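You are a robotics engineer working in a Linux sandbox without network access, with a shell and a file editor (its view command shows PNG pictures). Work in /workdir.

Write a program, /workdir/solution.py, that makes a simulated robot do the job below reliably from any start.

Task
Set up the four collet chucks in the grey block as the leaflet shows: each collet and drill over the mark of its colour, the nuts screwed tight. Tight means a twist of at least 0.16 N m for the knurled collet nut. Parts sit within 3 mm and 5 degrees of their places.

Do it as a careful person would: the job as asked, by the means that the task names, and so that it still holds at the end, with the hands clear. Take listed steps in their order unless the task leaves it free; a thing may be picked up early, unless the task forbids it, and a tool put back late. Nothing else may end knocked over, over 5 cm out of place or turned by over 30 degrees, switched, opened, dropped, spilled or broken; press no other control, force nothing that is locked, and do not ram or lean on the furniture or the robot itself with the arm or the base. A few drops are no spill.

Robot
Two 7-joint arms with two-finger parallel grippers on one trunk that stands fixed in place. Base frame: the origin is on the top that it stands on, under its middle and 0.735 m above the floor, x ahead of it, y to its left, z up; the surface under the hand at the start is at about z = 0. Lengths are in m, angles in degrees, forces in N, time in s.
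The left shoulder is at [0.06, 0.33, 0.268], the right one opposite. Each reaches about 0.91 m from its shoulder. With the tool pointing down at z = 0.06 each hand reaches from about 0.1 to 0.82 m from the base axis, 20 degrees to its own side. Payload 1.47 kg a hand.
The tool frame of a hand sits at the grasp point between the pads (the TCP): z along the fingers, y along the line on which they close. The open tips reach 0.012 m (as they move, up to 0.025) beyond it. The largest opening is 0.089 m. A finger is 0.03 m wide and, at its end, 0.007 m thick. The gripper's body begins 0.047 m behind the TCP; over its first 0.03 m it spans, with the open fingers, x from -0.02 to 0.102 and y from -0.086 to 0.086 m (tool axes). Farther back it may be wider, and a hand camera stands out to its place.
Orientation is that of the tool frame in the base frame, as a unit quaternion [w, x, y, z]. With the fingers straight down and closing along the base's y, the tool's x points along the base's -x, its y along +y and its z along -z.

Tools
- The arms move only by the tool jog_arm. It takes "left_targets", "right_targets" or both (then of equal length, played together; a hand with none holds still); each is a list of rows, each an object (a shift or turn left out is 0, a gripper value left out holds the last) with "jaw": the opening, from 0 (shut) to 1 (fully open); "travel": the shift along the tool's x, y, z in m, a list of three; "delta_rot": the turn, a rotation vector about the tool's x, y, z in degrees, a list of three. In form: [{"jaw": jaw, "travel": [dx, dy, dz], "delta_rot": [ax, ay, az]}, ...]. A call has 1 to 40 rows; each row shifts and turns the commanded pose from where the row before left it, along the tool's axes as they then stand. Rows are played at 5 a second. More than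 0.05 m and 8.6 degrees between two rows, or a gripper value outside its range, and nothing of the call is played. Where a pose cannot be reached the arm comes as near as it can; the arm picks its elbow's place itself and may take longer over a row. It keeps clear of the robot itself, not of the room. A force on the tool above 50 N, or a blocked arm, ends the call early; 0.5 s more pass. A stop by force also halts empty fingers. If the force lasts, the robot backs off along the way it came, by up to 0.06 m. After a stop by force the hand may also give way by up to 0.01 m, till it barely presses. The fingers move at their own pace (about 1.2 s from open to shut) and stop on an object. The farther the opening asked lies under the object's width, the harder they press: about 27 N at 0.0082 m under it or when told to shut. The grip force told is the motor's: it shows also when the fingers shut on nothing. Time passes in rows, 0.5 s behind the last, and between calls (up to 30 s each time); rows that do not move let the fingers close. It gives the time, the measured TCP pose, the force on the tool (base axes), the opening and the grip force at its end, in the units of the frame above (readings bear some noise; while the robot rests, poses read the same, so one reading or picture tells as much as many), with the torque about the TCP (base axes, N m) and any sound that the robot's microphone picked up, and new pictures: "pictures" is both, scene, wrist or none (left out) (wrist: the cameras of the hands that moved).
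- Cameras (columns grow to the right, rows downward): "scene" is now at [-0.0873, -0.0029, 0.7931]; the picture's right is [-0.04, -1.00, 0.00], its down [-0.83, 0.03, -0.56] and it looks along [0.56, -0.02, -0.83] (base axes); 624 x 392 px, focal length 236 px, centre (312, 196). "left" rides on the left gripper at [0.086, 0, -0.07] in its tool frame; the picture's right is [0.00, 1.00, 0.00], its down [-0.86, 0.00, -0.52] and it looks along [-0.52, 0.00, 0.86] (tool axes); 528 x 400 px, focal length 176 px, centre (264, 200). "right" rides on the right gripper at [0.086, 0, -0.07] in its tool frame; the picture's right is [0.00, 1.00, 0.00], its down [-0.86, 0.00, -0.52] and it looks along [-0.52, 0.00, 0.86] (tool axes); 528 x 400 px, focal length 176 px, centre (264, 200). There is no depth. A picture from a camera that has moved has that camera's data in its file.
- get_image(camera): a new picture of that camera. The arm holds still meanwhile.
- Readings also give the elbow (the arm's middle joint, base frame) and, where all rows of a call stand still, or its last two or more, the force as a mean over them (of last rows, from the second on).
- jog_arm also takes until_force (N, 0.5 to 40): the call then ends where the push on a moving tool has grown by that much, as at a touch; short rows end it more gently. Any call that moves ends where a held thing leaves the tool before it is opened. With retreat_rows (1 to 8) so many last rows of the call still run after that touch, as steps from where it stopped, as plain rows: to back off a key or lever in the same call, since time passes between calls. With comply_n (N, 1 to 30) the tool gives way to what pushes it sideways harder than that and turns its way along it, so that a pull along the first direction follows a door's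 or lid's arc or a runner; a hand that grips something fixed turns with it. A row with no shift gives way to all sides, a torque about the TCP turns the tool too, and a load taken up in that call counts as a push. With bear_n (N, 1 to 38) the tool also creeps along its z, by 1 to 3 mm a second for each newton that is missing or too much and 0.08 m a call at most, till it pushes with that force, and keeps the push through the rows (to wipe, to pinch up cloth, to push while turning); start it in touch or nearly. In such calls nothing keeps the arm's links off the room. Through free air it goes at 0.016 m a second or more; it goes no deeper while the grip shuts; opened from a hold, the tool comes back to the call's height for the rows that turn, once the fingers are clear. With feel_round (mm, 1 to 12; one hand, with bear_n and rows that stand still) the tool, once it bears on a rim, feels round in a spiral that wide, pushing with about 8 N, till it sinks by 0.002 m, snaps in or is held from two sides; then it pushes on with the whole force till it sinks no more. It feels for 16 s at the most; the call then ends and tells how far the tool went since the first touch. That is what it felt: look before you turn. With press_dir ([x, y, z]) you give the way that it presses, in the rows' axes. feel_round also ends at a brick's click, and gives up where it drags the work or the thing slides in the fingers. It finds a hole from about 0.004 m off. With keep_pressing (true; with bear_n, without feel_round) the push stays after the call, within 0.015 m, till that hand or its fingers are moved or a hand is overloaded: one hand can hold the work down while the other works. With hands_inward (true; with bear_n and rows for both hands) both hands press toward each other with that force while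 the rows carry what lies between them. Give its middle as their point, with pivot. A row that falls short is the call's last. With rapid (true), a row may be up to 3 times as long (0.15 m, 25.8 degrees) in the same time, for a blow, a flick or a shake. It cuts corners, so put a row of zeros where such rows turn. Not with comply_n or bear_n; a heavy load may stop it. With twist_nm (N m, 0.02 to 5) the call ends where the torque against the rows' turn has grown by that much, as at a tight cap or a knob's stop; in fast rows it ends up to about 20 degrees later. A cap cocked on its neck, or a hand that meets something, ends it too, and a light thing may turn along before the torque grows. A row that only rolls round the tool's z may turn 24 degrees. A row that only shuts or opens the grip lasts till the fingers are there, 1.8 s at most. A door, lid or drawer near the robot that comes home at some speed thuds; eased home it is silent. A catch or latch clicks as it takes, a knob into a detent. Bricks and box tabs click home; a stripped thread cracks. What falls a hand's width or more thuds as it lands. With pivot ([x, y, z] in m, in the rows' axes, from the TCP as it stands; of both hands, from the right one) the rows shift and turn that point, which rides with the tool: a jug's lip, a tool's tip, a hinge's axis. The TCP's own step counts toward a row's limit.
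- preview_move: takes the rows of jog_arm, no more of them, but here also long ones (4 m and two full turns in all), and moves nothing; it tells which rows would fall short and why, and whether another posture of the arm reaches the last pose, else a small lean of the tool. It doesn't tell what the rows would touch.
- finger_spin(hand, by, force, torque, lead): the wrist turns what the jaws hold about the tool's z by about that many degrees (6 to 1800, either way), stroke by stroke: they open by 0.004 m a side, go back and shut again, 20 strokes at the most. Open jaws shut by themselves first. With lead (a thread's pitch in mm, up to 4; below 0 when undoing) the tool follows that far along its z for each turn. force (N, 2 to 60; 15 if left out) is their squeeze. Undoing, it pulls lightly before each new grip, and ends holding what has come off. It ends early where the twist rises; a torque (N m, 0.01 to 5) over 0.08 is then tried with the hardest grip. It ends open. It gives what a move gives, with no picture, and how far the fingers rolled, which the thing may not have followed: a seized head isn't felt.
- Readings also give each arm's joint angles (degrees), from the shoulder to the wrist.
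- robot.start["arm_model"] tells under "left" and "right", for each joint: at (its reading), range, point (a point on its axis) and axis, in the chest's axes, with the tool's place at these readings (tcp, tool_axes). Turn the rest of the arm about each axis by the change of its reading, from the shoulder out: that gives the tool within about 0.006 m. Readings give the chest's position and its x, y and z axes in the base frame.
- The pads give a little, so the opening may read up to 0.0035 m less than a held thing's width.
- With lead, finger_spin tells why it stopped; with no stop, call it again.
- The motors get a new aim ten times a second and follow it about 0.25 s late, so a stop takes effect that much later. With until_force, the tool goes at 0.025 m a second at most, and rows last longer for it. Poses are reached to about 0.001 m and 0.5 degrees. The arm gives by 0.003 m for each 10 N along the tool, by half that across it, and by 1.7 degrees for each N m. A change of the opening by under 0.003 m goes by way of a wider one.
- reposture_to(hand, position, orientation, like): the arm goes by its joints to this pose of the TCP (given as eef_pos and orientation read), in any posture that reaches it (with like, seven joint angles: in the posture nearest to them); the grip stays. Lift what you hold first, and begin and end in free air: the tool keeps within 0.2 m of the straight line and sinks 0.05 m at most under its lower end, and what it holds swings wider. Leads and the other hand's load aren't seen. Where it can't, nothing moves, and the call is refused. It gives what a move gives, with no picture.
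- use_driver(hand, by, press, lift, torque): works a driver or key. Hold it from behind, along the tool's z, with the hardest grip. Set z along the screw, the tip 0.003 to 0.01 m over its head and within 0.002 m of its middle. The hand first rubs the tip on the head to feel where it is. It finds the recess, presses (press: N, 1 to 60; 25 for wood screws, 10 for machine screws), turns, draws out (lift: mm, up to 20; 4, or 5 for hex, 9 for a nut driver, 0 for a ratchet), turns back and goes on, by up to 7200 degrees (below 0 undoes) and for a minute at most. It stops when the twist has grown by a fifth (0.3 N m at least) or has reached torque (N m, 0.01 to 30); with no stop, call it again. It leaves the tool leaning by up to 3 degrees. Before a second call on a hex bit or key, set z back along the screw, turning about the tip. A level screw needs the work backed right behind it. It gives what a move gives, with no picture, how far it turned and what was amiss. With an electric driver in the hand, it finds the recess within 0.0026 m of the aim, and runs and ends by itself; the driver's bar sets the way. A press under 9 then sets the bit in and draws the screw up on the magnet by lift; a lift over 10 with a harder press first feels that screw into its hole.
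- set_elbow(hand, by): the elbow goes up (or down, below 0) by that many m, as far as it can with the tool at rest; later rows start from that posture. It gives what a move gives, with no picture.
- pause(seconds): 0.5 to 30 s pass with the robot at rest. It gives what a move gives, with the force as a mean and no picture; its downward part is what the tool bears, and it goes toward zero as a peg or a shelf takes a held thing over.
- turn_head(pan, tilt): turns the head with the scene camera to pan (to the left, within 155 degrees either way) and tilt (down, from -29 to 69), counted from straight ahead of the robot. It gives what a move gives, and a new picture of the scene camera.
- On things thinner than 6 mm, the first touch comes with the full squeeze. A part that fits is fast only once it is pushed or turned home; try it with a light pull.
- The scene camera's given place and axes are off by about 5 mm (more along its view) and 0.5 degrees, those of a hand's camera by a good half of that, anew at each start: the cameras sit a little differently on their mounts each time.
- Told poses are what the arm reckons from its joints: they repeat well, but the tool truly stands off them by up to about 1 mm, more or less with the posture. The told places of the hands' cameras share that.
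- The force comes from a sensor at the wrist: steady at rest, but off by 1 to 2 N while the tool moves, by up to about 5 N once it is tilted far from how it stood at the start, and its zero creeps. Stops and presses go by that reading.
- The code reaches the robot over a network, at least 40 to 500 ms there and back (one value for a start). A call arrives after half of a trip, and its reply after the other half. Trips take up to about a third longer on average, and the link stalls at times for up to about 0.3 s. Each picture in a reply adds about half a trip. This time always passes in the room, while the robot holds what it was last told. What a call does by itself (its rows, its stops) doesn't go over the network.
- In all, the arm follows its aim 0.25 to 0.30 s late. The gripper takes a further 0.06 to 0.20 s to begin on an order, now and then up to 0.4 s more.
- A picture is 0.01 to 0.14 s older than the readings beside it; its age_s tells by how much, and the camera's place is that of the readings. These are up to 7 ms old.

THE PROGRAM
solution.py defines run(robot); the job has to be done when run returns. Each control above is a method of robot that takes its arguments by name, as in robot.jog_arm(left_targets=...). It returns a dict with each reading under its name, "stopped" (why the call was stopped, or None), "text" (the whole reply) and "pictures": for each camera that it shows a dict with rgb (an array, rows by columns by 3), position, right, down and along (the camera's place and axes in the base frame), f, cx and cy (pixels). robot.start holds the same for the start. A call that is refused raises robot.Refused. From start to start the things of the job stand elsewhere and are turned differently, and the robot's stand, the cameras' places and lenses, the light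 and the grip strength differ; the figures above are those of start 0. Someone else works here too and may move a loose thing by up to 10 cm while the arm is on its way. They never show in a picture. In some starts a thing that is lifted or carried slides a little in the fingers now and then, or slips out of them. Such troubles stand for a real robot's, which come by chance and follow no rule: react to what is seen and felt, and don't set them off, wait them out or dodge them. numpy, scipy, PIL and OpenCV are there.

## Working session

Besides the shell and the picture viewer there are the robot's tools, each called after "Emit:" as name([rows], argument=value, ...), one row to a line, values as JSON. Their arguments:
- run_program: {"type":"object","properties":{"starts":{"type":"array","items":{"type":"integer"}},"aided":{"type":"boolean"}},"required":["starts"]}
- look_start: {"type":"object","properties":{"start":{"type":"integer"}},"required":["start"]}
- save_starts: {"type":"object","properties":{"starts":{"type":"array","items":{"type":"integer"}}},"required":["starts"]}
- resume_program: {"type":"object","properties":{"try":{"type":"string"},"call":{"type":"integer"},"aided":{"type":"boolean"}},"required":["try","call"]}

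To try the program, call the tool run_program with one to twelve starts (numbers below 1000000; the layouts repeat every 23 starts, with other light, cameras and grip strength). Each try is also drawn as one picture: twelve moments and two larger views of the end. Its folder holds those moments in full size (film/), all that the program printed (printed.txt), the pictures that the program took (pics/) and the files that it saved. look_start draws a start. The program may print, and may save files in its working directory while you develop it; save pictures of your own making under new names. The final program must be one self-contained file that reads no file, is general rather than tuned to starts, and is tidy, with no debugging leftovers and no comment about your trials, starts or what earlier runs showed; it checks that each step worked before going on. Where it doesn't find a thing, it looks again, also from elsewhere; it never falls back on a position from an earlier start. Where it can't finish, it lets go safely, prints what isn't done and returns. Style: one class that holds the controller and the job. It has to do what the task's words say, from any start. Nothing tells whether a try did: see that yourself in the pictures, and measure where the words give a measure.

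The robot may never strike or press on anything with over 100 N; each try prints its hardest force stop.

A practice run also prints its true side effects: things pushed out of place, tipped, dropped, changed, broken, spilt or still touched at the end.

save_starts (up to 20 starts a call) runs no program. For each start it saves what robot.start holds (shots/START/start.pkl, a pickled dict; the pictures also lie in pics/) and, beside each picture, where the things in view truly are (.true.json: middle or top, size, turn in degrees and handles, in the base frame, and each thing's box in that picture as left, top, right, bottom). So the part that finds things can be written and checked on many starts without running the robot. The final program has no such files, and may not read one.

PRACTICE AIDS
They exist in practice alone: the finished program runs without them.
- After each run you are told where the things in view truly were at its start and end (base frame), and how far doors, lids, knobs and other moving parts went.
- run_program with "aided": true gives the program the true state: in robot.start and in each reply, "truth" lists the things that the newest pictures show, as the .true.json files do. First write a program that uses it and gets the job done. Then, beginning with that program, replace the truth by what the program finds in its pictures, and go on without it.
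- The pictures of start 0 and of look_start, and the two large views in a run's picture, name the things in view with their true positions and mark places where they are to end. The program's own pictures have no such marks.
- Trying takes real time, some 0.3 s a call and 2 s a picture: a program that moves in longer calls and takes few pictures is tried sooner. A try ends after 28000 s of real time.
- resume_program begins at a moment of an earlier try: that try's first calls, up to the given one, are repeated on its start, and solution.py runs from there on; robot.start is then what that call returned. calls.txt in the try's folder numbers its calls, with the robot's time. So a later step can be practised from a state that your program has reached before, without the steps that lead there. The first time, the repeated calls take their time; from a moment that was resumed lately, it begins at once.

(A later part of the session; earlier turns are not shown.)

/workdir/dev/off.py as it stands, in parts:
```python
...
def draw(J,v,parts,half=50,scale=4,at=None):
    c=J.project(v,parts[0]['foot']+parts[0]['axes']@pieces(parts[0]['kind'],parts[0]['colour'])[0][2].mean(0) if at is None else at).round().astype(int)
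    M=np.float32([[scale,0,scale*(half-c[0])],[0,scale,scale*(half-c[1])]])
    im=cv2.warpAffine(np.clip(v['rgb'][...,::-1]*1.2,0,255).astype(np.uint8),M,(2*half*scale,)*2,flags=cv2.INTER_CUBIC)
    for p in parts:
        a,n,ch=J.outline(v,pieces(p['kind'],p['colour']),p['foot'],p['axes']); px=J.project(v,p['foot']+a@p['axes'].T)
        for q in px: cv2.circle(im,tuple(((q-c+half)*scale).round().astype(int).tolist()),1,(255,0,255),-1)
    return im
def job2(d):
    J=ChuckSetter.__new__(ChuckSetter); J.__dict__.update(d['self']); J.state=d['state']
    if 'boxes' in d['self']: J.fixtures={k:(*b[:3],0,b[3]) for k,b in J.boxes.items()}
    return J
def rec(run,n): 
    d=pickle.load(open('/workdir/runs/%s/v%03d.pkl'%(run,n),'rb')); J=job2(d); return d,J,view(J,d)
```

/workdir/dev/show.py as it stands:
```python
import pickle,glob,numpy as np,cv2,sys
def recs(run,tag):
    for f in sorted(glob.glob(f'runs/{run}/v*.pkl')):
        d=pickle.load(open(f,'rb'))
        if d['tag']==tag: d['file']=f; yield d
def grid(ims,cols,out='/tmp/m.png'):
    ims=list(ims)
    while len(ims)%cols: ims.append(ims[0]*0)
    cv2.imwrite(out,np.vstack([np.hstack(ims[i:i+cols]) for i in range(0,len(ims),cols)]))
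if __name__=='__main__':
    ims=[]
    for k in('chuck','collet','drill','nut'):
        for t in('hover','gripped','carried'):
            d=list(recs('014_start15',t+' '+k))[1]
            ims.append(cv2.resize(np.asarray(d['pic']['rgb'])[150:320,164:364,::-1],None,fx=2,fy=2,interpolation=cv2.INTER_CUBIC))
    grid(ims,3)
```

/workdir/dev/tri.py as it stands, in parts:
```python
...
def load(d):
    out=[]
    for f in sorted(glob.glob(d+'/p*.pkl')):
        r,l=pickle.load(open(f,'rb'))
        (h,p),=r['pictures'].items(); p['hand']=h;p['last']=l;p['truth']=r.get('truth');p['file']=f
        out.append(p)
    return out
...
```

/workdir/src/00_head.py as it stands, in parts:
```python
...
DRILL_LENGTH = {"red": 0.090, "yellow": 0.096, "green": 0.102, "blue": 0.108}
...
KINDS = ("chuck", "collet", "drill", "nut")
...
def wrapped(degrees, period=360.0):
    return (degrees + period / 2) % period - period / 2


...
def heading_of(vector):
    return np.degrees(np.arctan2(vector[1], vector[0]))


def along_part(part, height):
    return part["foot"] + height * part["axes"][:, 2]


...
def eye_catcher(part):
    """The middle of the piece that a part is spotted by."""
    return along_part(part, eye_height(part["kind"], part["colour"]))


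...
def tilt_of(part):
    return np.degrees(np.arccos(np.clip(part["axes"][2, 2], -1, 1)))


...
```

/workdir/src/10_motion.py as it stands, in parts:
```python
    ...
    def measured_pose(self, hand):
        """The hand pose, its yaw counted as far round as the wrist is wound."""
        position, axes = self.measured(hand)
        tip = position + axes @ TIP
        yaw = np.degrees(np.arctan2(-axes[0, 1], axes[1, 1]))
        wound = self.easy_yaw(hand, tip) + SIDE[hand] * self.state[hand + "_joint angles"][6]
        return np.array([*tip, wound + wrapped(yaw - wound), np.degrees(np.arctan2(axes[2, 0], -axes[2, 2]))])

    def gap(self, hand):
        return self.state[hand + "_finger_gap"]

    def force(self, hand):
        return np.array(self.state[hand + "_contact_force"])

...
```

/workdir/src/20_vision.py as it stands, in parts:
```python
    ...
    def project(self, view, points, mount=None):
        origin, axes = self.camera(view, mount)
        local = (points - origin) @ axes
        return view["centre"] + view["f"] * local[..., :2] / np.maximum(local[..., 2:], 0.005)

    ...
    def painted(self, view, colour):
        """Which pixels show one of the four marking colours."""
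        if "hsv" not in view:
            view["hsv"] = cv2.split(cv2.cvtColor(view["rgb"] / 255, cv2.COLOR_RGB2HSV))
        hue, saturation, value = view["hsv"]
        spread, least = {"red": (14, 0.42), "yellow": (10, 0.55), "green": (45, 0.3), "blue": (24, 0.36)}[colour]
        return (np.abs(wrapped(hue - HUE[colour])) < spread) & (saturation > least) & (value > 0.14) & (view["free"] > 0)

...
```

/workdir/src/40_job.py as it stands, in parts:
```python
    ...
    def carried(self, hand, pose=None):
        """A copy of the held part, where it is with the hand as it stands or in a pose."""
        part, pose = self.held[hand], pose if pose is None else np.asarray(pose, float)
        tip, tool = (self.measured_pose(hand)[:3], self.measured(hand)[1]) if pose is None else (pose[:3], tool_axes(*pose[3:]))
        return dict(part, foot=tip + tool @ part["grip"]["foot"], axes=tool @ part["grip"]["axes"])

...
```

```bash
cd /workdir && cat > /tmp/a.py <<'E'
exec(open('dev/off.py').read())
ims=[]
for run,n in (('032_start1018',70),('032_start1018',75),('032_start1018',74),('032_start1020',94),('032_start1020',99),('032_start1020',98),('032_start1015',70),('032_start1015',71)):
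    d,J,v=rec(run,n)
    P=[p for p in J.parts if p['kind']=='drill' and p['colour']=='red'] or P
    p=P[0]; px=J.project(v,eye_catcher(p)).round().astype(int)
    J.painted(v,'red'); print(run,n,J.pose[d['hand']],px,v['rgb'][px[1],px[0]],[h[px[1],px[0]] for h in v['hsv']])
    ims.append(draw(J,v,[],half=40,scale=4,at=eye_catcher(p)))
grid(ims,4)
E
python3 /tmp/a.py
```

```text
032_start1018 70 [  0.28   0.35   0.12 250.   -15.  ] [268 176] [89.58 93.42 98.47] [np.float32(214.04924), np.float32(0.090322666), np.float32(0.3861592)]
032_start1018 75 [  0.28   0.35   0.12 250.   -15.  ] [267 176] [ 97.48 104.23 109.91] [np.float32(207.44144), np.float32(0.11313421), np.float32(0.43103427)]
032_start1018 74 [  0.35   0.42   0.17 180.     0.  ] [311 214] [93.73 44.85 31.54] [np.float32(12.84319), np.float32(0.66353947), np.float32(0.36755672)]
032_start1020 94 [  0.25   0.34   0.12 250.   -30.  ] [262 160] [67.08 72.63 73.58] [np.float32(188.75046), np.float32(0.08823528), np.float32(0.28853044)]
032_start1020 99 [  0.25   0.34   0.12 250.   -30.  ] [262 159] [68.89 74.44 78.11] [np.float32(203.89081), np.float32(0.118024476), np.float32(0.3063181)]
032_start1020 98 [  0.35   0.42   0.17 180.     0.  ] [313 229] [84.35 33.93 24.95] [np.float32(9.072801), np.float32(0.7042066), np.float32(0.33076736)]
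032_start1015 70 [  0.37   0.37   0.11 140.     0.  ] [262 191] [71.66 35.43 22.73] [np.float32(15.572173), np.float32(0.6827872), np.float32(0.28103477)]
032_start1015 71 [  0.37   0.37   0.06 140.     0.  ] [261 224] [61.02 25.28 15.06] [np.float32(13.349081), np.float32(0.7531677), np.float32(0.23927696)]
```

View /tmp/m.png

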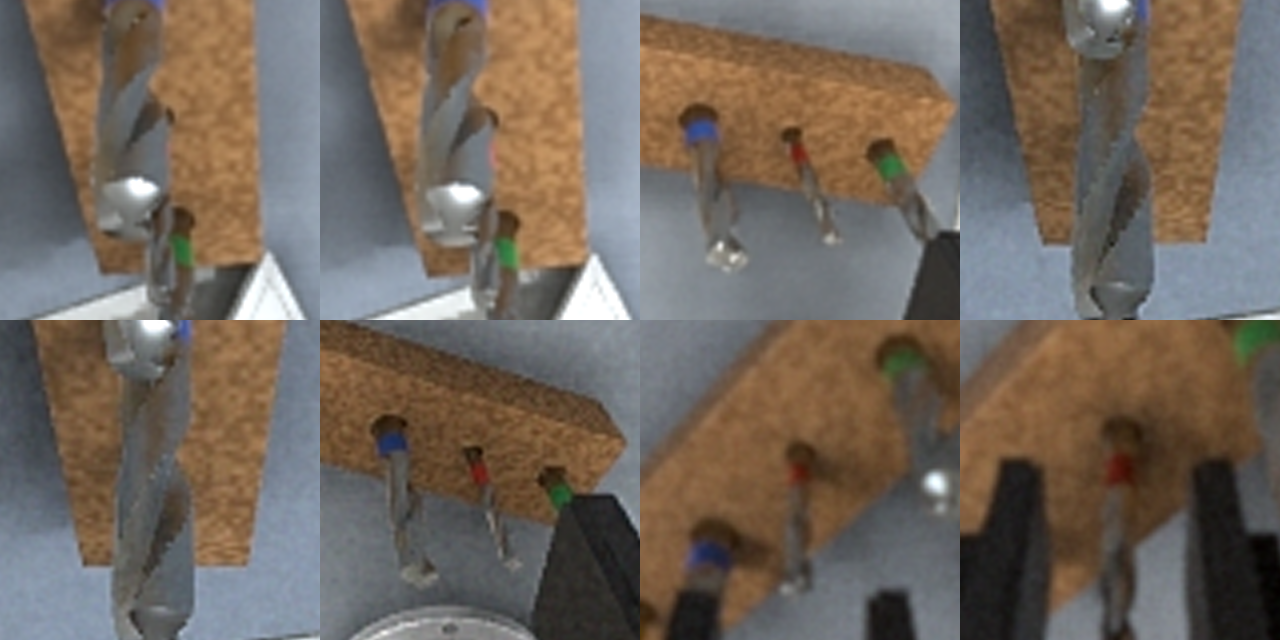

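```bash
cd /workdir && cat > /tmp/a.py <<'E'
exec(open('dev/off.py').read())
ims=[]
def show(run,ns,kind,half=70,scale=2):
  for n in ns:
    d,J,v=rec(run,n); h=d['hand']
    if not J.held[h]: print(n,'not held'); continue
    p=J.carried(h); L={'chuck':.086,'collet':.035,'nut':.023}.get(p['kind']) or DRILL_LENGTH[p['colour']]; c=along_part(p,L/2)
    T=[t for t in d['truth'] if t['name'].endswith(kind)]
    t=min(T,key=lambda t:np.linalg.norm(t['centre']-c))
    print(n,d['call'],'tip',J.measured_pose(h)*[1000,1000,1000,1,1],'est',c*1000,round(tilt_of(p),1),'true',t['centre'],t['tilt'],t['yaw'],'gap',J.gap(h),'F',J.force(h))
    ims.append(cv2.resize(draw(J,v,[p],half=half,scale=scale),(320,320)))
if __name__=='__main__':
  show('032_start1015',[32,33,35,38],'chuck',100,2)
  show('032_start1015',[72,73,74,75,80,83,84,85],'drill',80,2)
  grid(ims,4)
E
cp /tmp/a.py dev/held.py; python3 /tmp/a.py
```

```text
32 109 tip [411.2    1.8  129.1  140.01   0.  ] est [411.23   1.77 112.21] 0.0 true [0.41, 0.003, 0.112] 0 96.0 gap 0.0307 F [-0.1  0.1 -4.3]
33 112 tip [411.1    1.9   70.2  137.08   0.  ] est [411.13   1.87  53.31] 0.0 true [0.41, 0.003, 0.053] 1 92.0 gap 0.0304 F [ 0.   0.7 -3.9]
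35 120 tip [411.22   1.93  70.   133.48  -0.01] est [411.19   1.85  53.11] 0.3 true [0.41, 0.003, 0.053] 0 88.0 gap 0.0304 F [ 0.3  0.2 -4.2]
38 132 tip [411.22   1.92  72.   143.89  -0.04] est [411.2    1.84  55.11] 0.3 true [0.41, 0.003, 0.055] 1 99.0 gap 0.0304 F [ 0.1 -0.1 -2.7]
72 289 tip [412.1  -73.75 178.6  180.11   0.  ] est [411.38 -73.73 168.19] 0.1 true [0.411, -0.074, 0.167] 0 136.0 gap 0.0057 F [ 0.4  0.3 -0.2]
73 292 tip [411.23 -72.3  161.43 180.    -2.98] est [410.92 -72.3  150.42] 0.0 true [0.409, -0.072, 0.15] 4 136.0 gap 0.0057 F [0.4 0.6 0.6]
74 296 tip [410.88 -72.15 161.33 180.    -2.86] est [410.59 -72.17 150.32] 0.2 true [0.409, -0.072, 0.15] 5 136.0 gap 0.0057 F [0.5 0.4 0.8]
75 300 tip [408.63 -72.8  161.53 180.    -2.98] est [408.32 -72.8  150.52] 0.0 true [0.406, -0.073, 0.15] 5 136.0 gap 0.0057 F [0.1 0.7 0.4]
80 320 tip [412.33 -74.8  161.13 180.    -2.98] est [412.01 -74.8  152.1 ] 0.1 true [0.41, -0.075, 0.15] 6 135.0 gap 0.0057 F [0.3 0.5 0.8]
83 332 tip [405.53 -72.5  160.43 180.    -2.98] est [405.21 -72.5  151.4 ] 0.1 true [0.403, -0.072, 0.149] 7 135.0 gap 0.0057 F [0.2 0.5 0.2]
84 336 tip [415.13 -72.3  160.73 180.    -2.98] est [414.81 -72.3  151.7 ] 0.1 true [0.412, -0.072, 0.15] 8 135.0 gap 0.0057 F [0.3 0.8 0.8]
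85 340 tip [403.18 -72.   148.14 180.    -3.09] est [402.84 -72.   139.1 ] 0.2 true [0.4, -0.072, 0.137] 8 135.0 gap 0.0057 F [-0.2  0.8  1.2]
```

View /tmp/m.png

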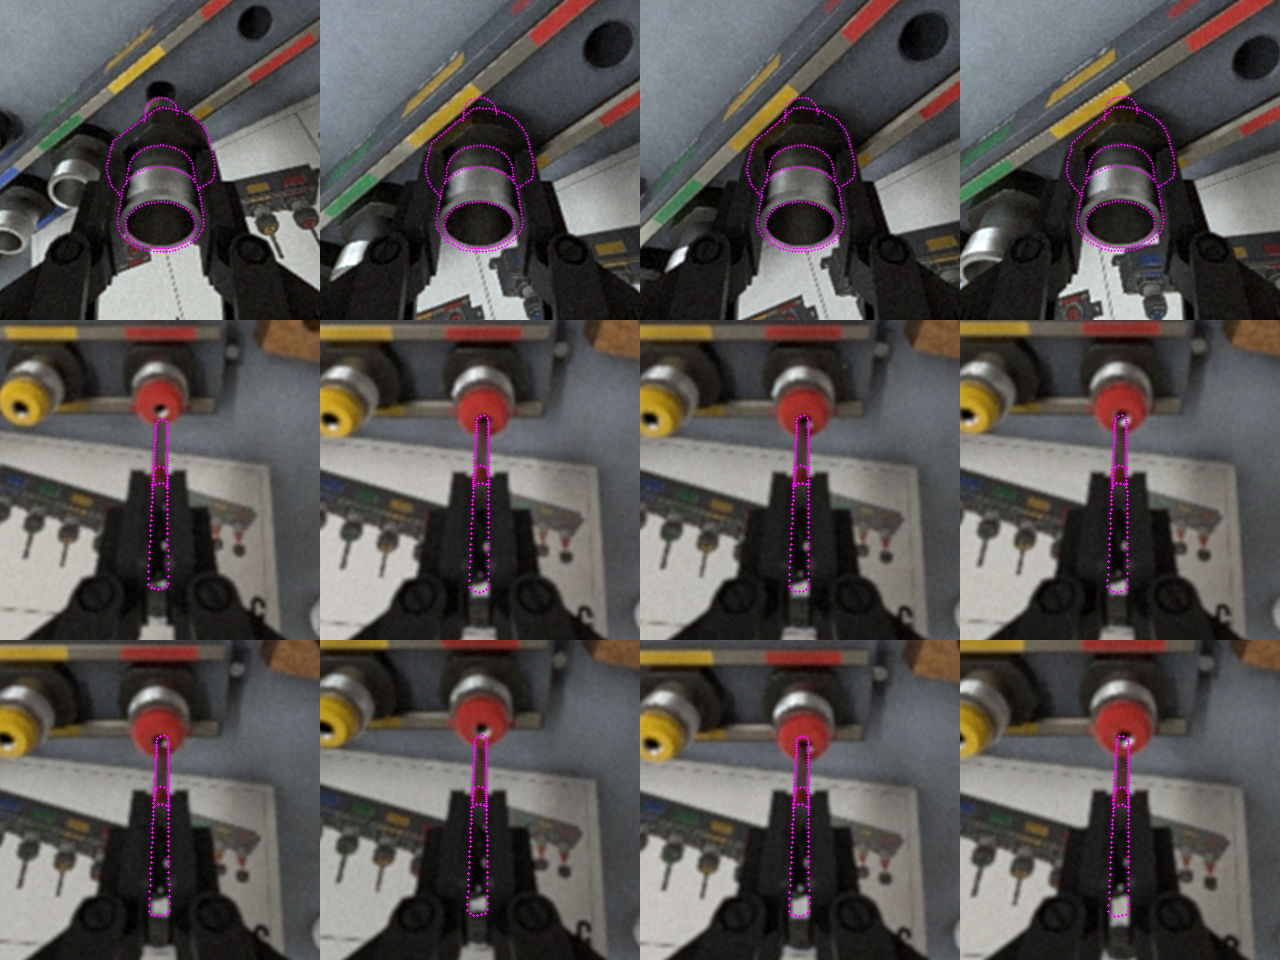

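```bash
cd /workdir && cat > /tmp/a.py <<'E'
exec(open('dev/off.py').read())
import sys
out=[]
for run in sorted(glob.glob('runs/0[23]*')):
    prev=None
    for f in sorted(glob.glob(run+'/v???.pkl'))[:330]:
        d=pickle.load(open(f,'rb')); first=prev!='insert'; prev=d['tag']
        if d['tag']!='insert' or 'self' not in d or not d['truth']: continue
        J=job2(d); h=d['hand']
        if not J.held[h]: continue
        p=J.carried(h); L={'chuck':.086,'collet':.035,'nut':.023}.get(p['kind']) or DRILL_LENGTH[p['colour']]; c=along_part(p,L/2)
        T=[t for t in d['truth'] if t['name'].endswith(p['kind'])]
        if not T: continue
        t=min(T,key=lambda t:np.linalg.norm(t['centre']-c))
        if np.linalg.norm(t['centre']-c)>.04: continue
        out.append(dict(f=f,first=first,kind=p['kind'],colour=p['colour'],std=J.held[h].get('stood at') is not None,err=(t['centre']-c)*1000,tilt=t['tilt'],spin=wrapped(t['yaw']-heading_of(p['axes'][:,0]),180)))
pickle.dump(out,open('/tmp/held.pkl','wb'))
for k in KINDS:
    O=[o for o in out if o['kind']==k and o['first'] and o['std']]
    print(k,len(O))
    for o in O:
        if o['tilt']>1 or abs(o['err'][2])>2: print('  ',o['f'][5:],o['err'],o['tilt'],round(o['spin']))
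print([round(o['spin'],1) for o in out if o['kind']=='chuck' and o['first'] and o['std']])
E
python3 /tmp/a.py | sed 's/np.float64//g' | tr -d '()'
```

```text
Traceback (most recent call last):
  File "/tmp/a.py", line 7, in <module>
    d=pickle.load(open(f,'rb')); first=prev!='insert'; prev=d['tag']
EOFError: Ran out of input
```

```bash
cd /workdir && sed -i "s#for run in sorted(glob.glob('runs/0\[23\]\*')):#for run in [r for r in sorted(glob.glob('runs/0[23]*')) if '031_' not in r]:#" /tmp/a.py && cp /tmp/a.py dev/heldset.py && python3 /tmp/a.py | sed 's/np.float64//g' | tr -d '()'
```

```text
chuck 69
   024_start1/v026.pkl [ 0.05 -0.6  -7.52] 1 3
   024_start1/v035.pkl [ 0.45 -0.05 -6.52] 0 -1
   032_start1018/v026.pkl [-0.54  1.35 -5.22] 0 2
   032_start1020/v057.pkl [-4.99 -0.32 -4.44] 0 3
collet 50
drill 54
   023_start22/v095.pkl [ -3.58   9.87 -38.02] 13 -55
   024_start10/v108.pkl [ -7.45   0.35 -30.3 ] 12 -88
   032_start1016/v122.pkl [ -6.85   0.45 -24.82] 11 -68
   032_start1020/v112.pkl [ 0.4   0.56 -5.56] 0 73
nut 48
   024_start5/v181.pkl [0.99 0.53 0.41] 180 -34
   024_start5/v207.pkl [-2.17  0.4  -0.42] 180 -55
[0.3, -3.7, -0.1, -0.1, 0.1, -0.2, -0.1, 1.0, 1.2, -1.1, -0.2, 3.8, 0.0, -0.1, 0.3, 0.1, 0.2, -0.9, 1.4, 2.9, 2.1, 0.2, 5.1, -4.9, 3.0, -1.1, -0.3, 0.1, 0.7, 0.8, 0.6, 1.0, 0.2, 0.0, 2.9, -0.2, 0.7, 1.0, 0.1, 0.3, 1.2, 0.1, 0.9, -1.9, 0.2, -0.2, -1.0, -0.3, -3.9, -0.2, -0.3, -0.2, 0.2, -4.9, 6.0, 0.4, -4.8, -0.1, 0.1, -0.3, 5.0, 1.9, -3.0, -0.3, -0.4, -0.2, 1.0, -0.0, 3.1]
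```

```bash
cd /workdir && grep -n "bring drill blue" runs/032_start1016/log.txt | head -2; awk '/bring drill blue/{on=1} on' runs/032_start1016/log.txt | grep -v -E "blobs|sight (nut|coll)" | head -32 | cut -c1-170; cat > /tmp/a.py <<'E'
__name__='x'
exec(open('dev/held.py').read())
show('032_start1016',[122,123,124,125],'drill',80,2)
show('024_start10',[108,109,110,111],'drill',80,2)
show('023_start22',[95,96],'drill',80,2)
grid(ims,4)
E
python3 /tmp/a.py
```

```text
279: 455  686.6 == bring drill blue v119
 455  686.6 == bring drill blue v119
 459  691.5 sight drill blue [-0.2, -0.2, 0.0] 0.76 48.0 0.28 err [0.2, -0.2, -0.1] tilt 0 yaw 112.0
 461  695.2 sight drill blue [0.1, 0.1, -0.0] 0.86 99.0 0.58 err [0.3, -0.1, -0.1] tilt 0 yaw 112.0
 463  698.0 picked drill left [350.0, 374.0, 60.0, 160.0, 0.0] slant -0.07 11.6 [-7.4, -26.3, -1.1, 160.3, -0.9, 45.9, -27.9]
 466  704.5 wider [-12.56, -0.34, -0.18, 0.0, -0.0, -0.12] 0.45
 466  704.5 held drill -12.45 -1.3 -0.0 0.51
 470  709.3 wider [1.52, -0.13, -1.44, -0.0, -0.0, 0.05] 0.57
 470  709.3 held drill 1.73 -1.0 0.0 0.48
 470  709.3 lowered drill blue [0.0, 0.0] 0.0 105.52 [-0.4, 0.2, -0.6]
 474  713.5 wider [1.53, -0.06, 0.14, 0.0, -0.0, -0.21] 0.5
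 474  713.5 held drill 1.53 -0.04 0.0 0.51
 474  713.5 lowered drill blue [0.0, 0.0] 0.0 106.55 [-0.3, 0.2, -0.8]
 477  720.2 lowered drill blue [2.2, 0.0] 0.0 66.15 [-3.6, -0.1, 1.4]
 480  722.4 in_seat drill blue [-0.0, 0.0, -0.0] 0.23 18.0 0.05 err [45.2, 56.7, 118.0] tilt 90 yaw -2.0
 483  725.7 in_seat drill blue [-0.0, -0.0, 12.9] 0.34 25.0 0.28 err [45.3, 56.5, 130.9] tilt 90 yaw -2.0
 485  728.3 in_seat drill blue [0.0, 0.1, 14.8] 0.27 20.0 0.3 err [45.3, 56.3, 132.8] tilt 90 yaw -2.0
 485  728.3 TROUBLE RuntimeError: it does not sit in its seat ['set_all', 'bring', 'bring', 'set_in', 'check_seat']
 485  728.3 == recovered v127
 498  740.2 spot collet yellow [(0.25, 17)]
 498  740.2 spot drill blue []
 498  740.2 spot collet yellow [(0.68, 42), (0.62, 42), (0.58, 39), (0.52, 37), (0.37, 31), (0.27, 16)]
 498  740.2 spot drill blue [(0.41, 28), (0.35, 22), (0.26, 11)]
 498  740.2 stock 11.3 {('drill', 'blue'): 1} [('collet', 'yellow', [427.0, 353.0, 9.0], [-0.92, 0.35, 0.16])]
 502  757.3 leaflet 11.430000305175781
 519  781.8 spot drill blue []
 519  781.8 spot drill blue []
 519  781.8 stock 8.56 {('drill', 'blue'): 1} [('collet', 'yellow', [427.0, 353.0, 8.0], [-0.92, 0.36, 0.16])]
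 537  815.8 sight drill yellow [-1.6, 0.0, -0.0] 0.82 40.67 0.72 err [-0.6, 0.1, -0.1] tilt 0 yaw 112.0
 537  815.8 spot drill blue []
 537  815.8 spot drill blue []
 537  815.8 stock 12.48 {('drill', 'blue'): 1} [('collet', 'yellow', [425.0, 352.0, 8.0], [-0.89, 0.43, 0.16])]
 555  851.6 sight drill yellow [0.2, -0.1, -0.0] 0.74 31.67 0.81 err [-0.4, 0.0, -0.1] tilt 0 yaw 112.0
122 466 tip [409.75 152.55 178.6  179.89  -0.11] est [409.85 152.55 177.82] 0.1 true [0.403, 0.153, 0.153] 11 132.0 gap 0.0116 F [-1.6  0.3 -0.7]
123 470 tip [409.24 152.4  171.01 180.     1.26] est [409.09 152.35 157.78] 0.2 true [0.402, 0.152, 0.146] 12 132.0 gap 0.0116 F [-0.4  0.2 -0.6]
124 474 tip [409.93 152.3  170.51 180.     1.95] est [409.52 152.3  159.02] 0.3 true [0.402, 0.152, 0.145] 13 132.0 gap 0.0116 F [-0.3  0.2 -0.8]
125 not held
108 482 tip [410.5  151.65 178.1  179.89   0.  ] est [409.45 151.65 177.3 ] 0.1 true [0.402, 0.152, 0.147] 12 102.0 gap 0.0115 F [-0.3 -0.1 -2.2]
109 485 tip [412.35 152.6  175.8  179.89   0.11] est [411.3  152.6  174.99] 0.3 true [0.402, 0.153, 0.146] 14 102.0 gap 0.0115 F [ 0.3 -0.5 -1.7]
110 489 tip [415.6  152.3  190.78 179.96  17.83] est [410.82 152.12 143.67] 0.2 true [0.415, 0.152, 0.159] 3 102.0 gap 0.0115 F [ 0.1 -0.2 -0.3]
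111 not held
95 395 tip [410.2   77.15 179.   180.     0.  ] est [409.58  77.13 175.02] 0.4 true [0.406, 0.087, 0.137] 13 135.0 gap 0.0104 F [0.8 0.1 0.1]
96 not held
```

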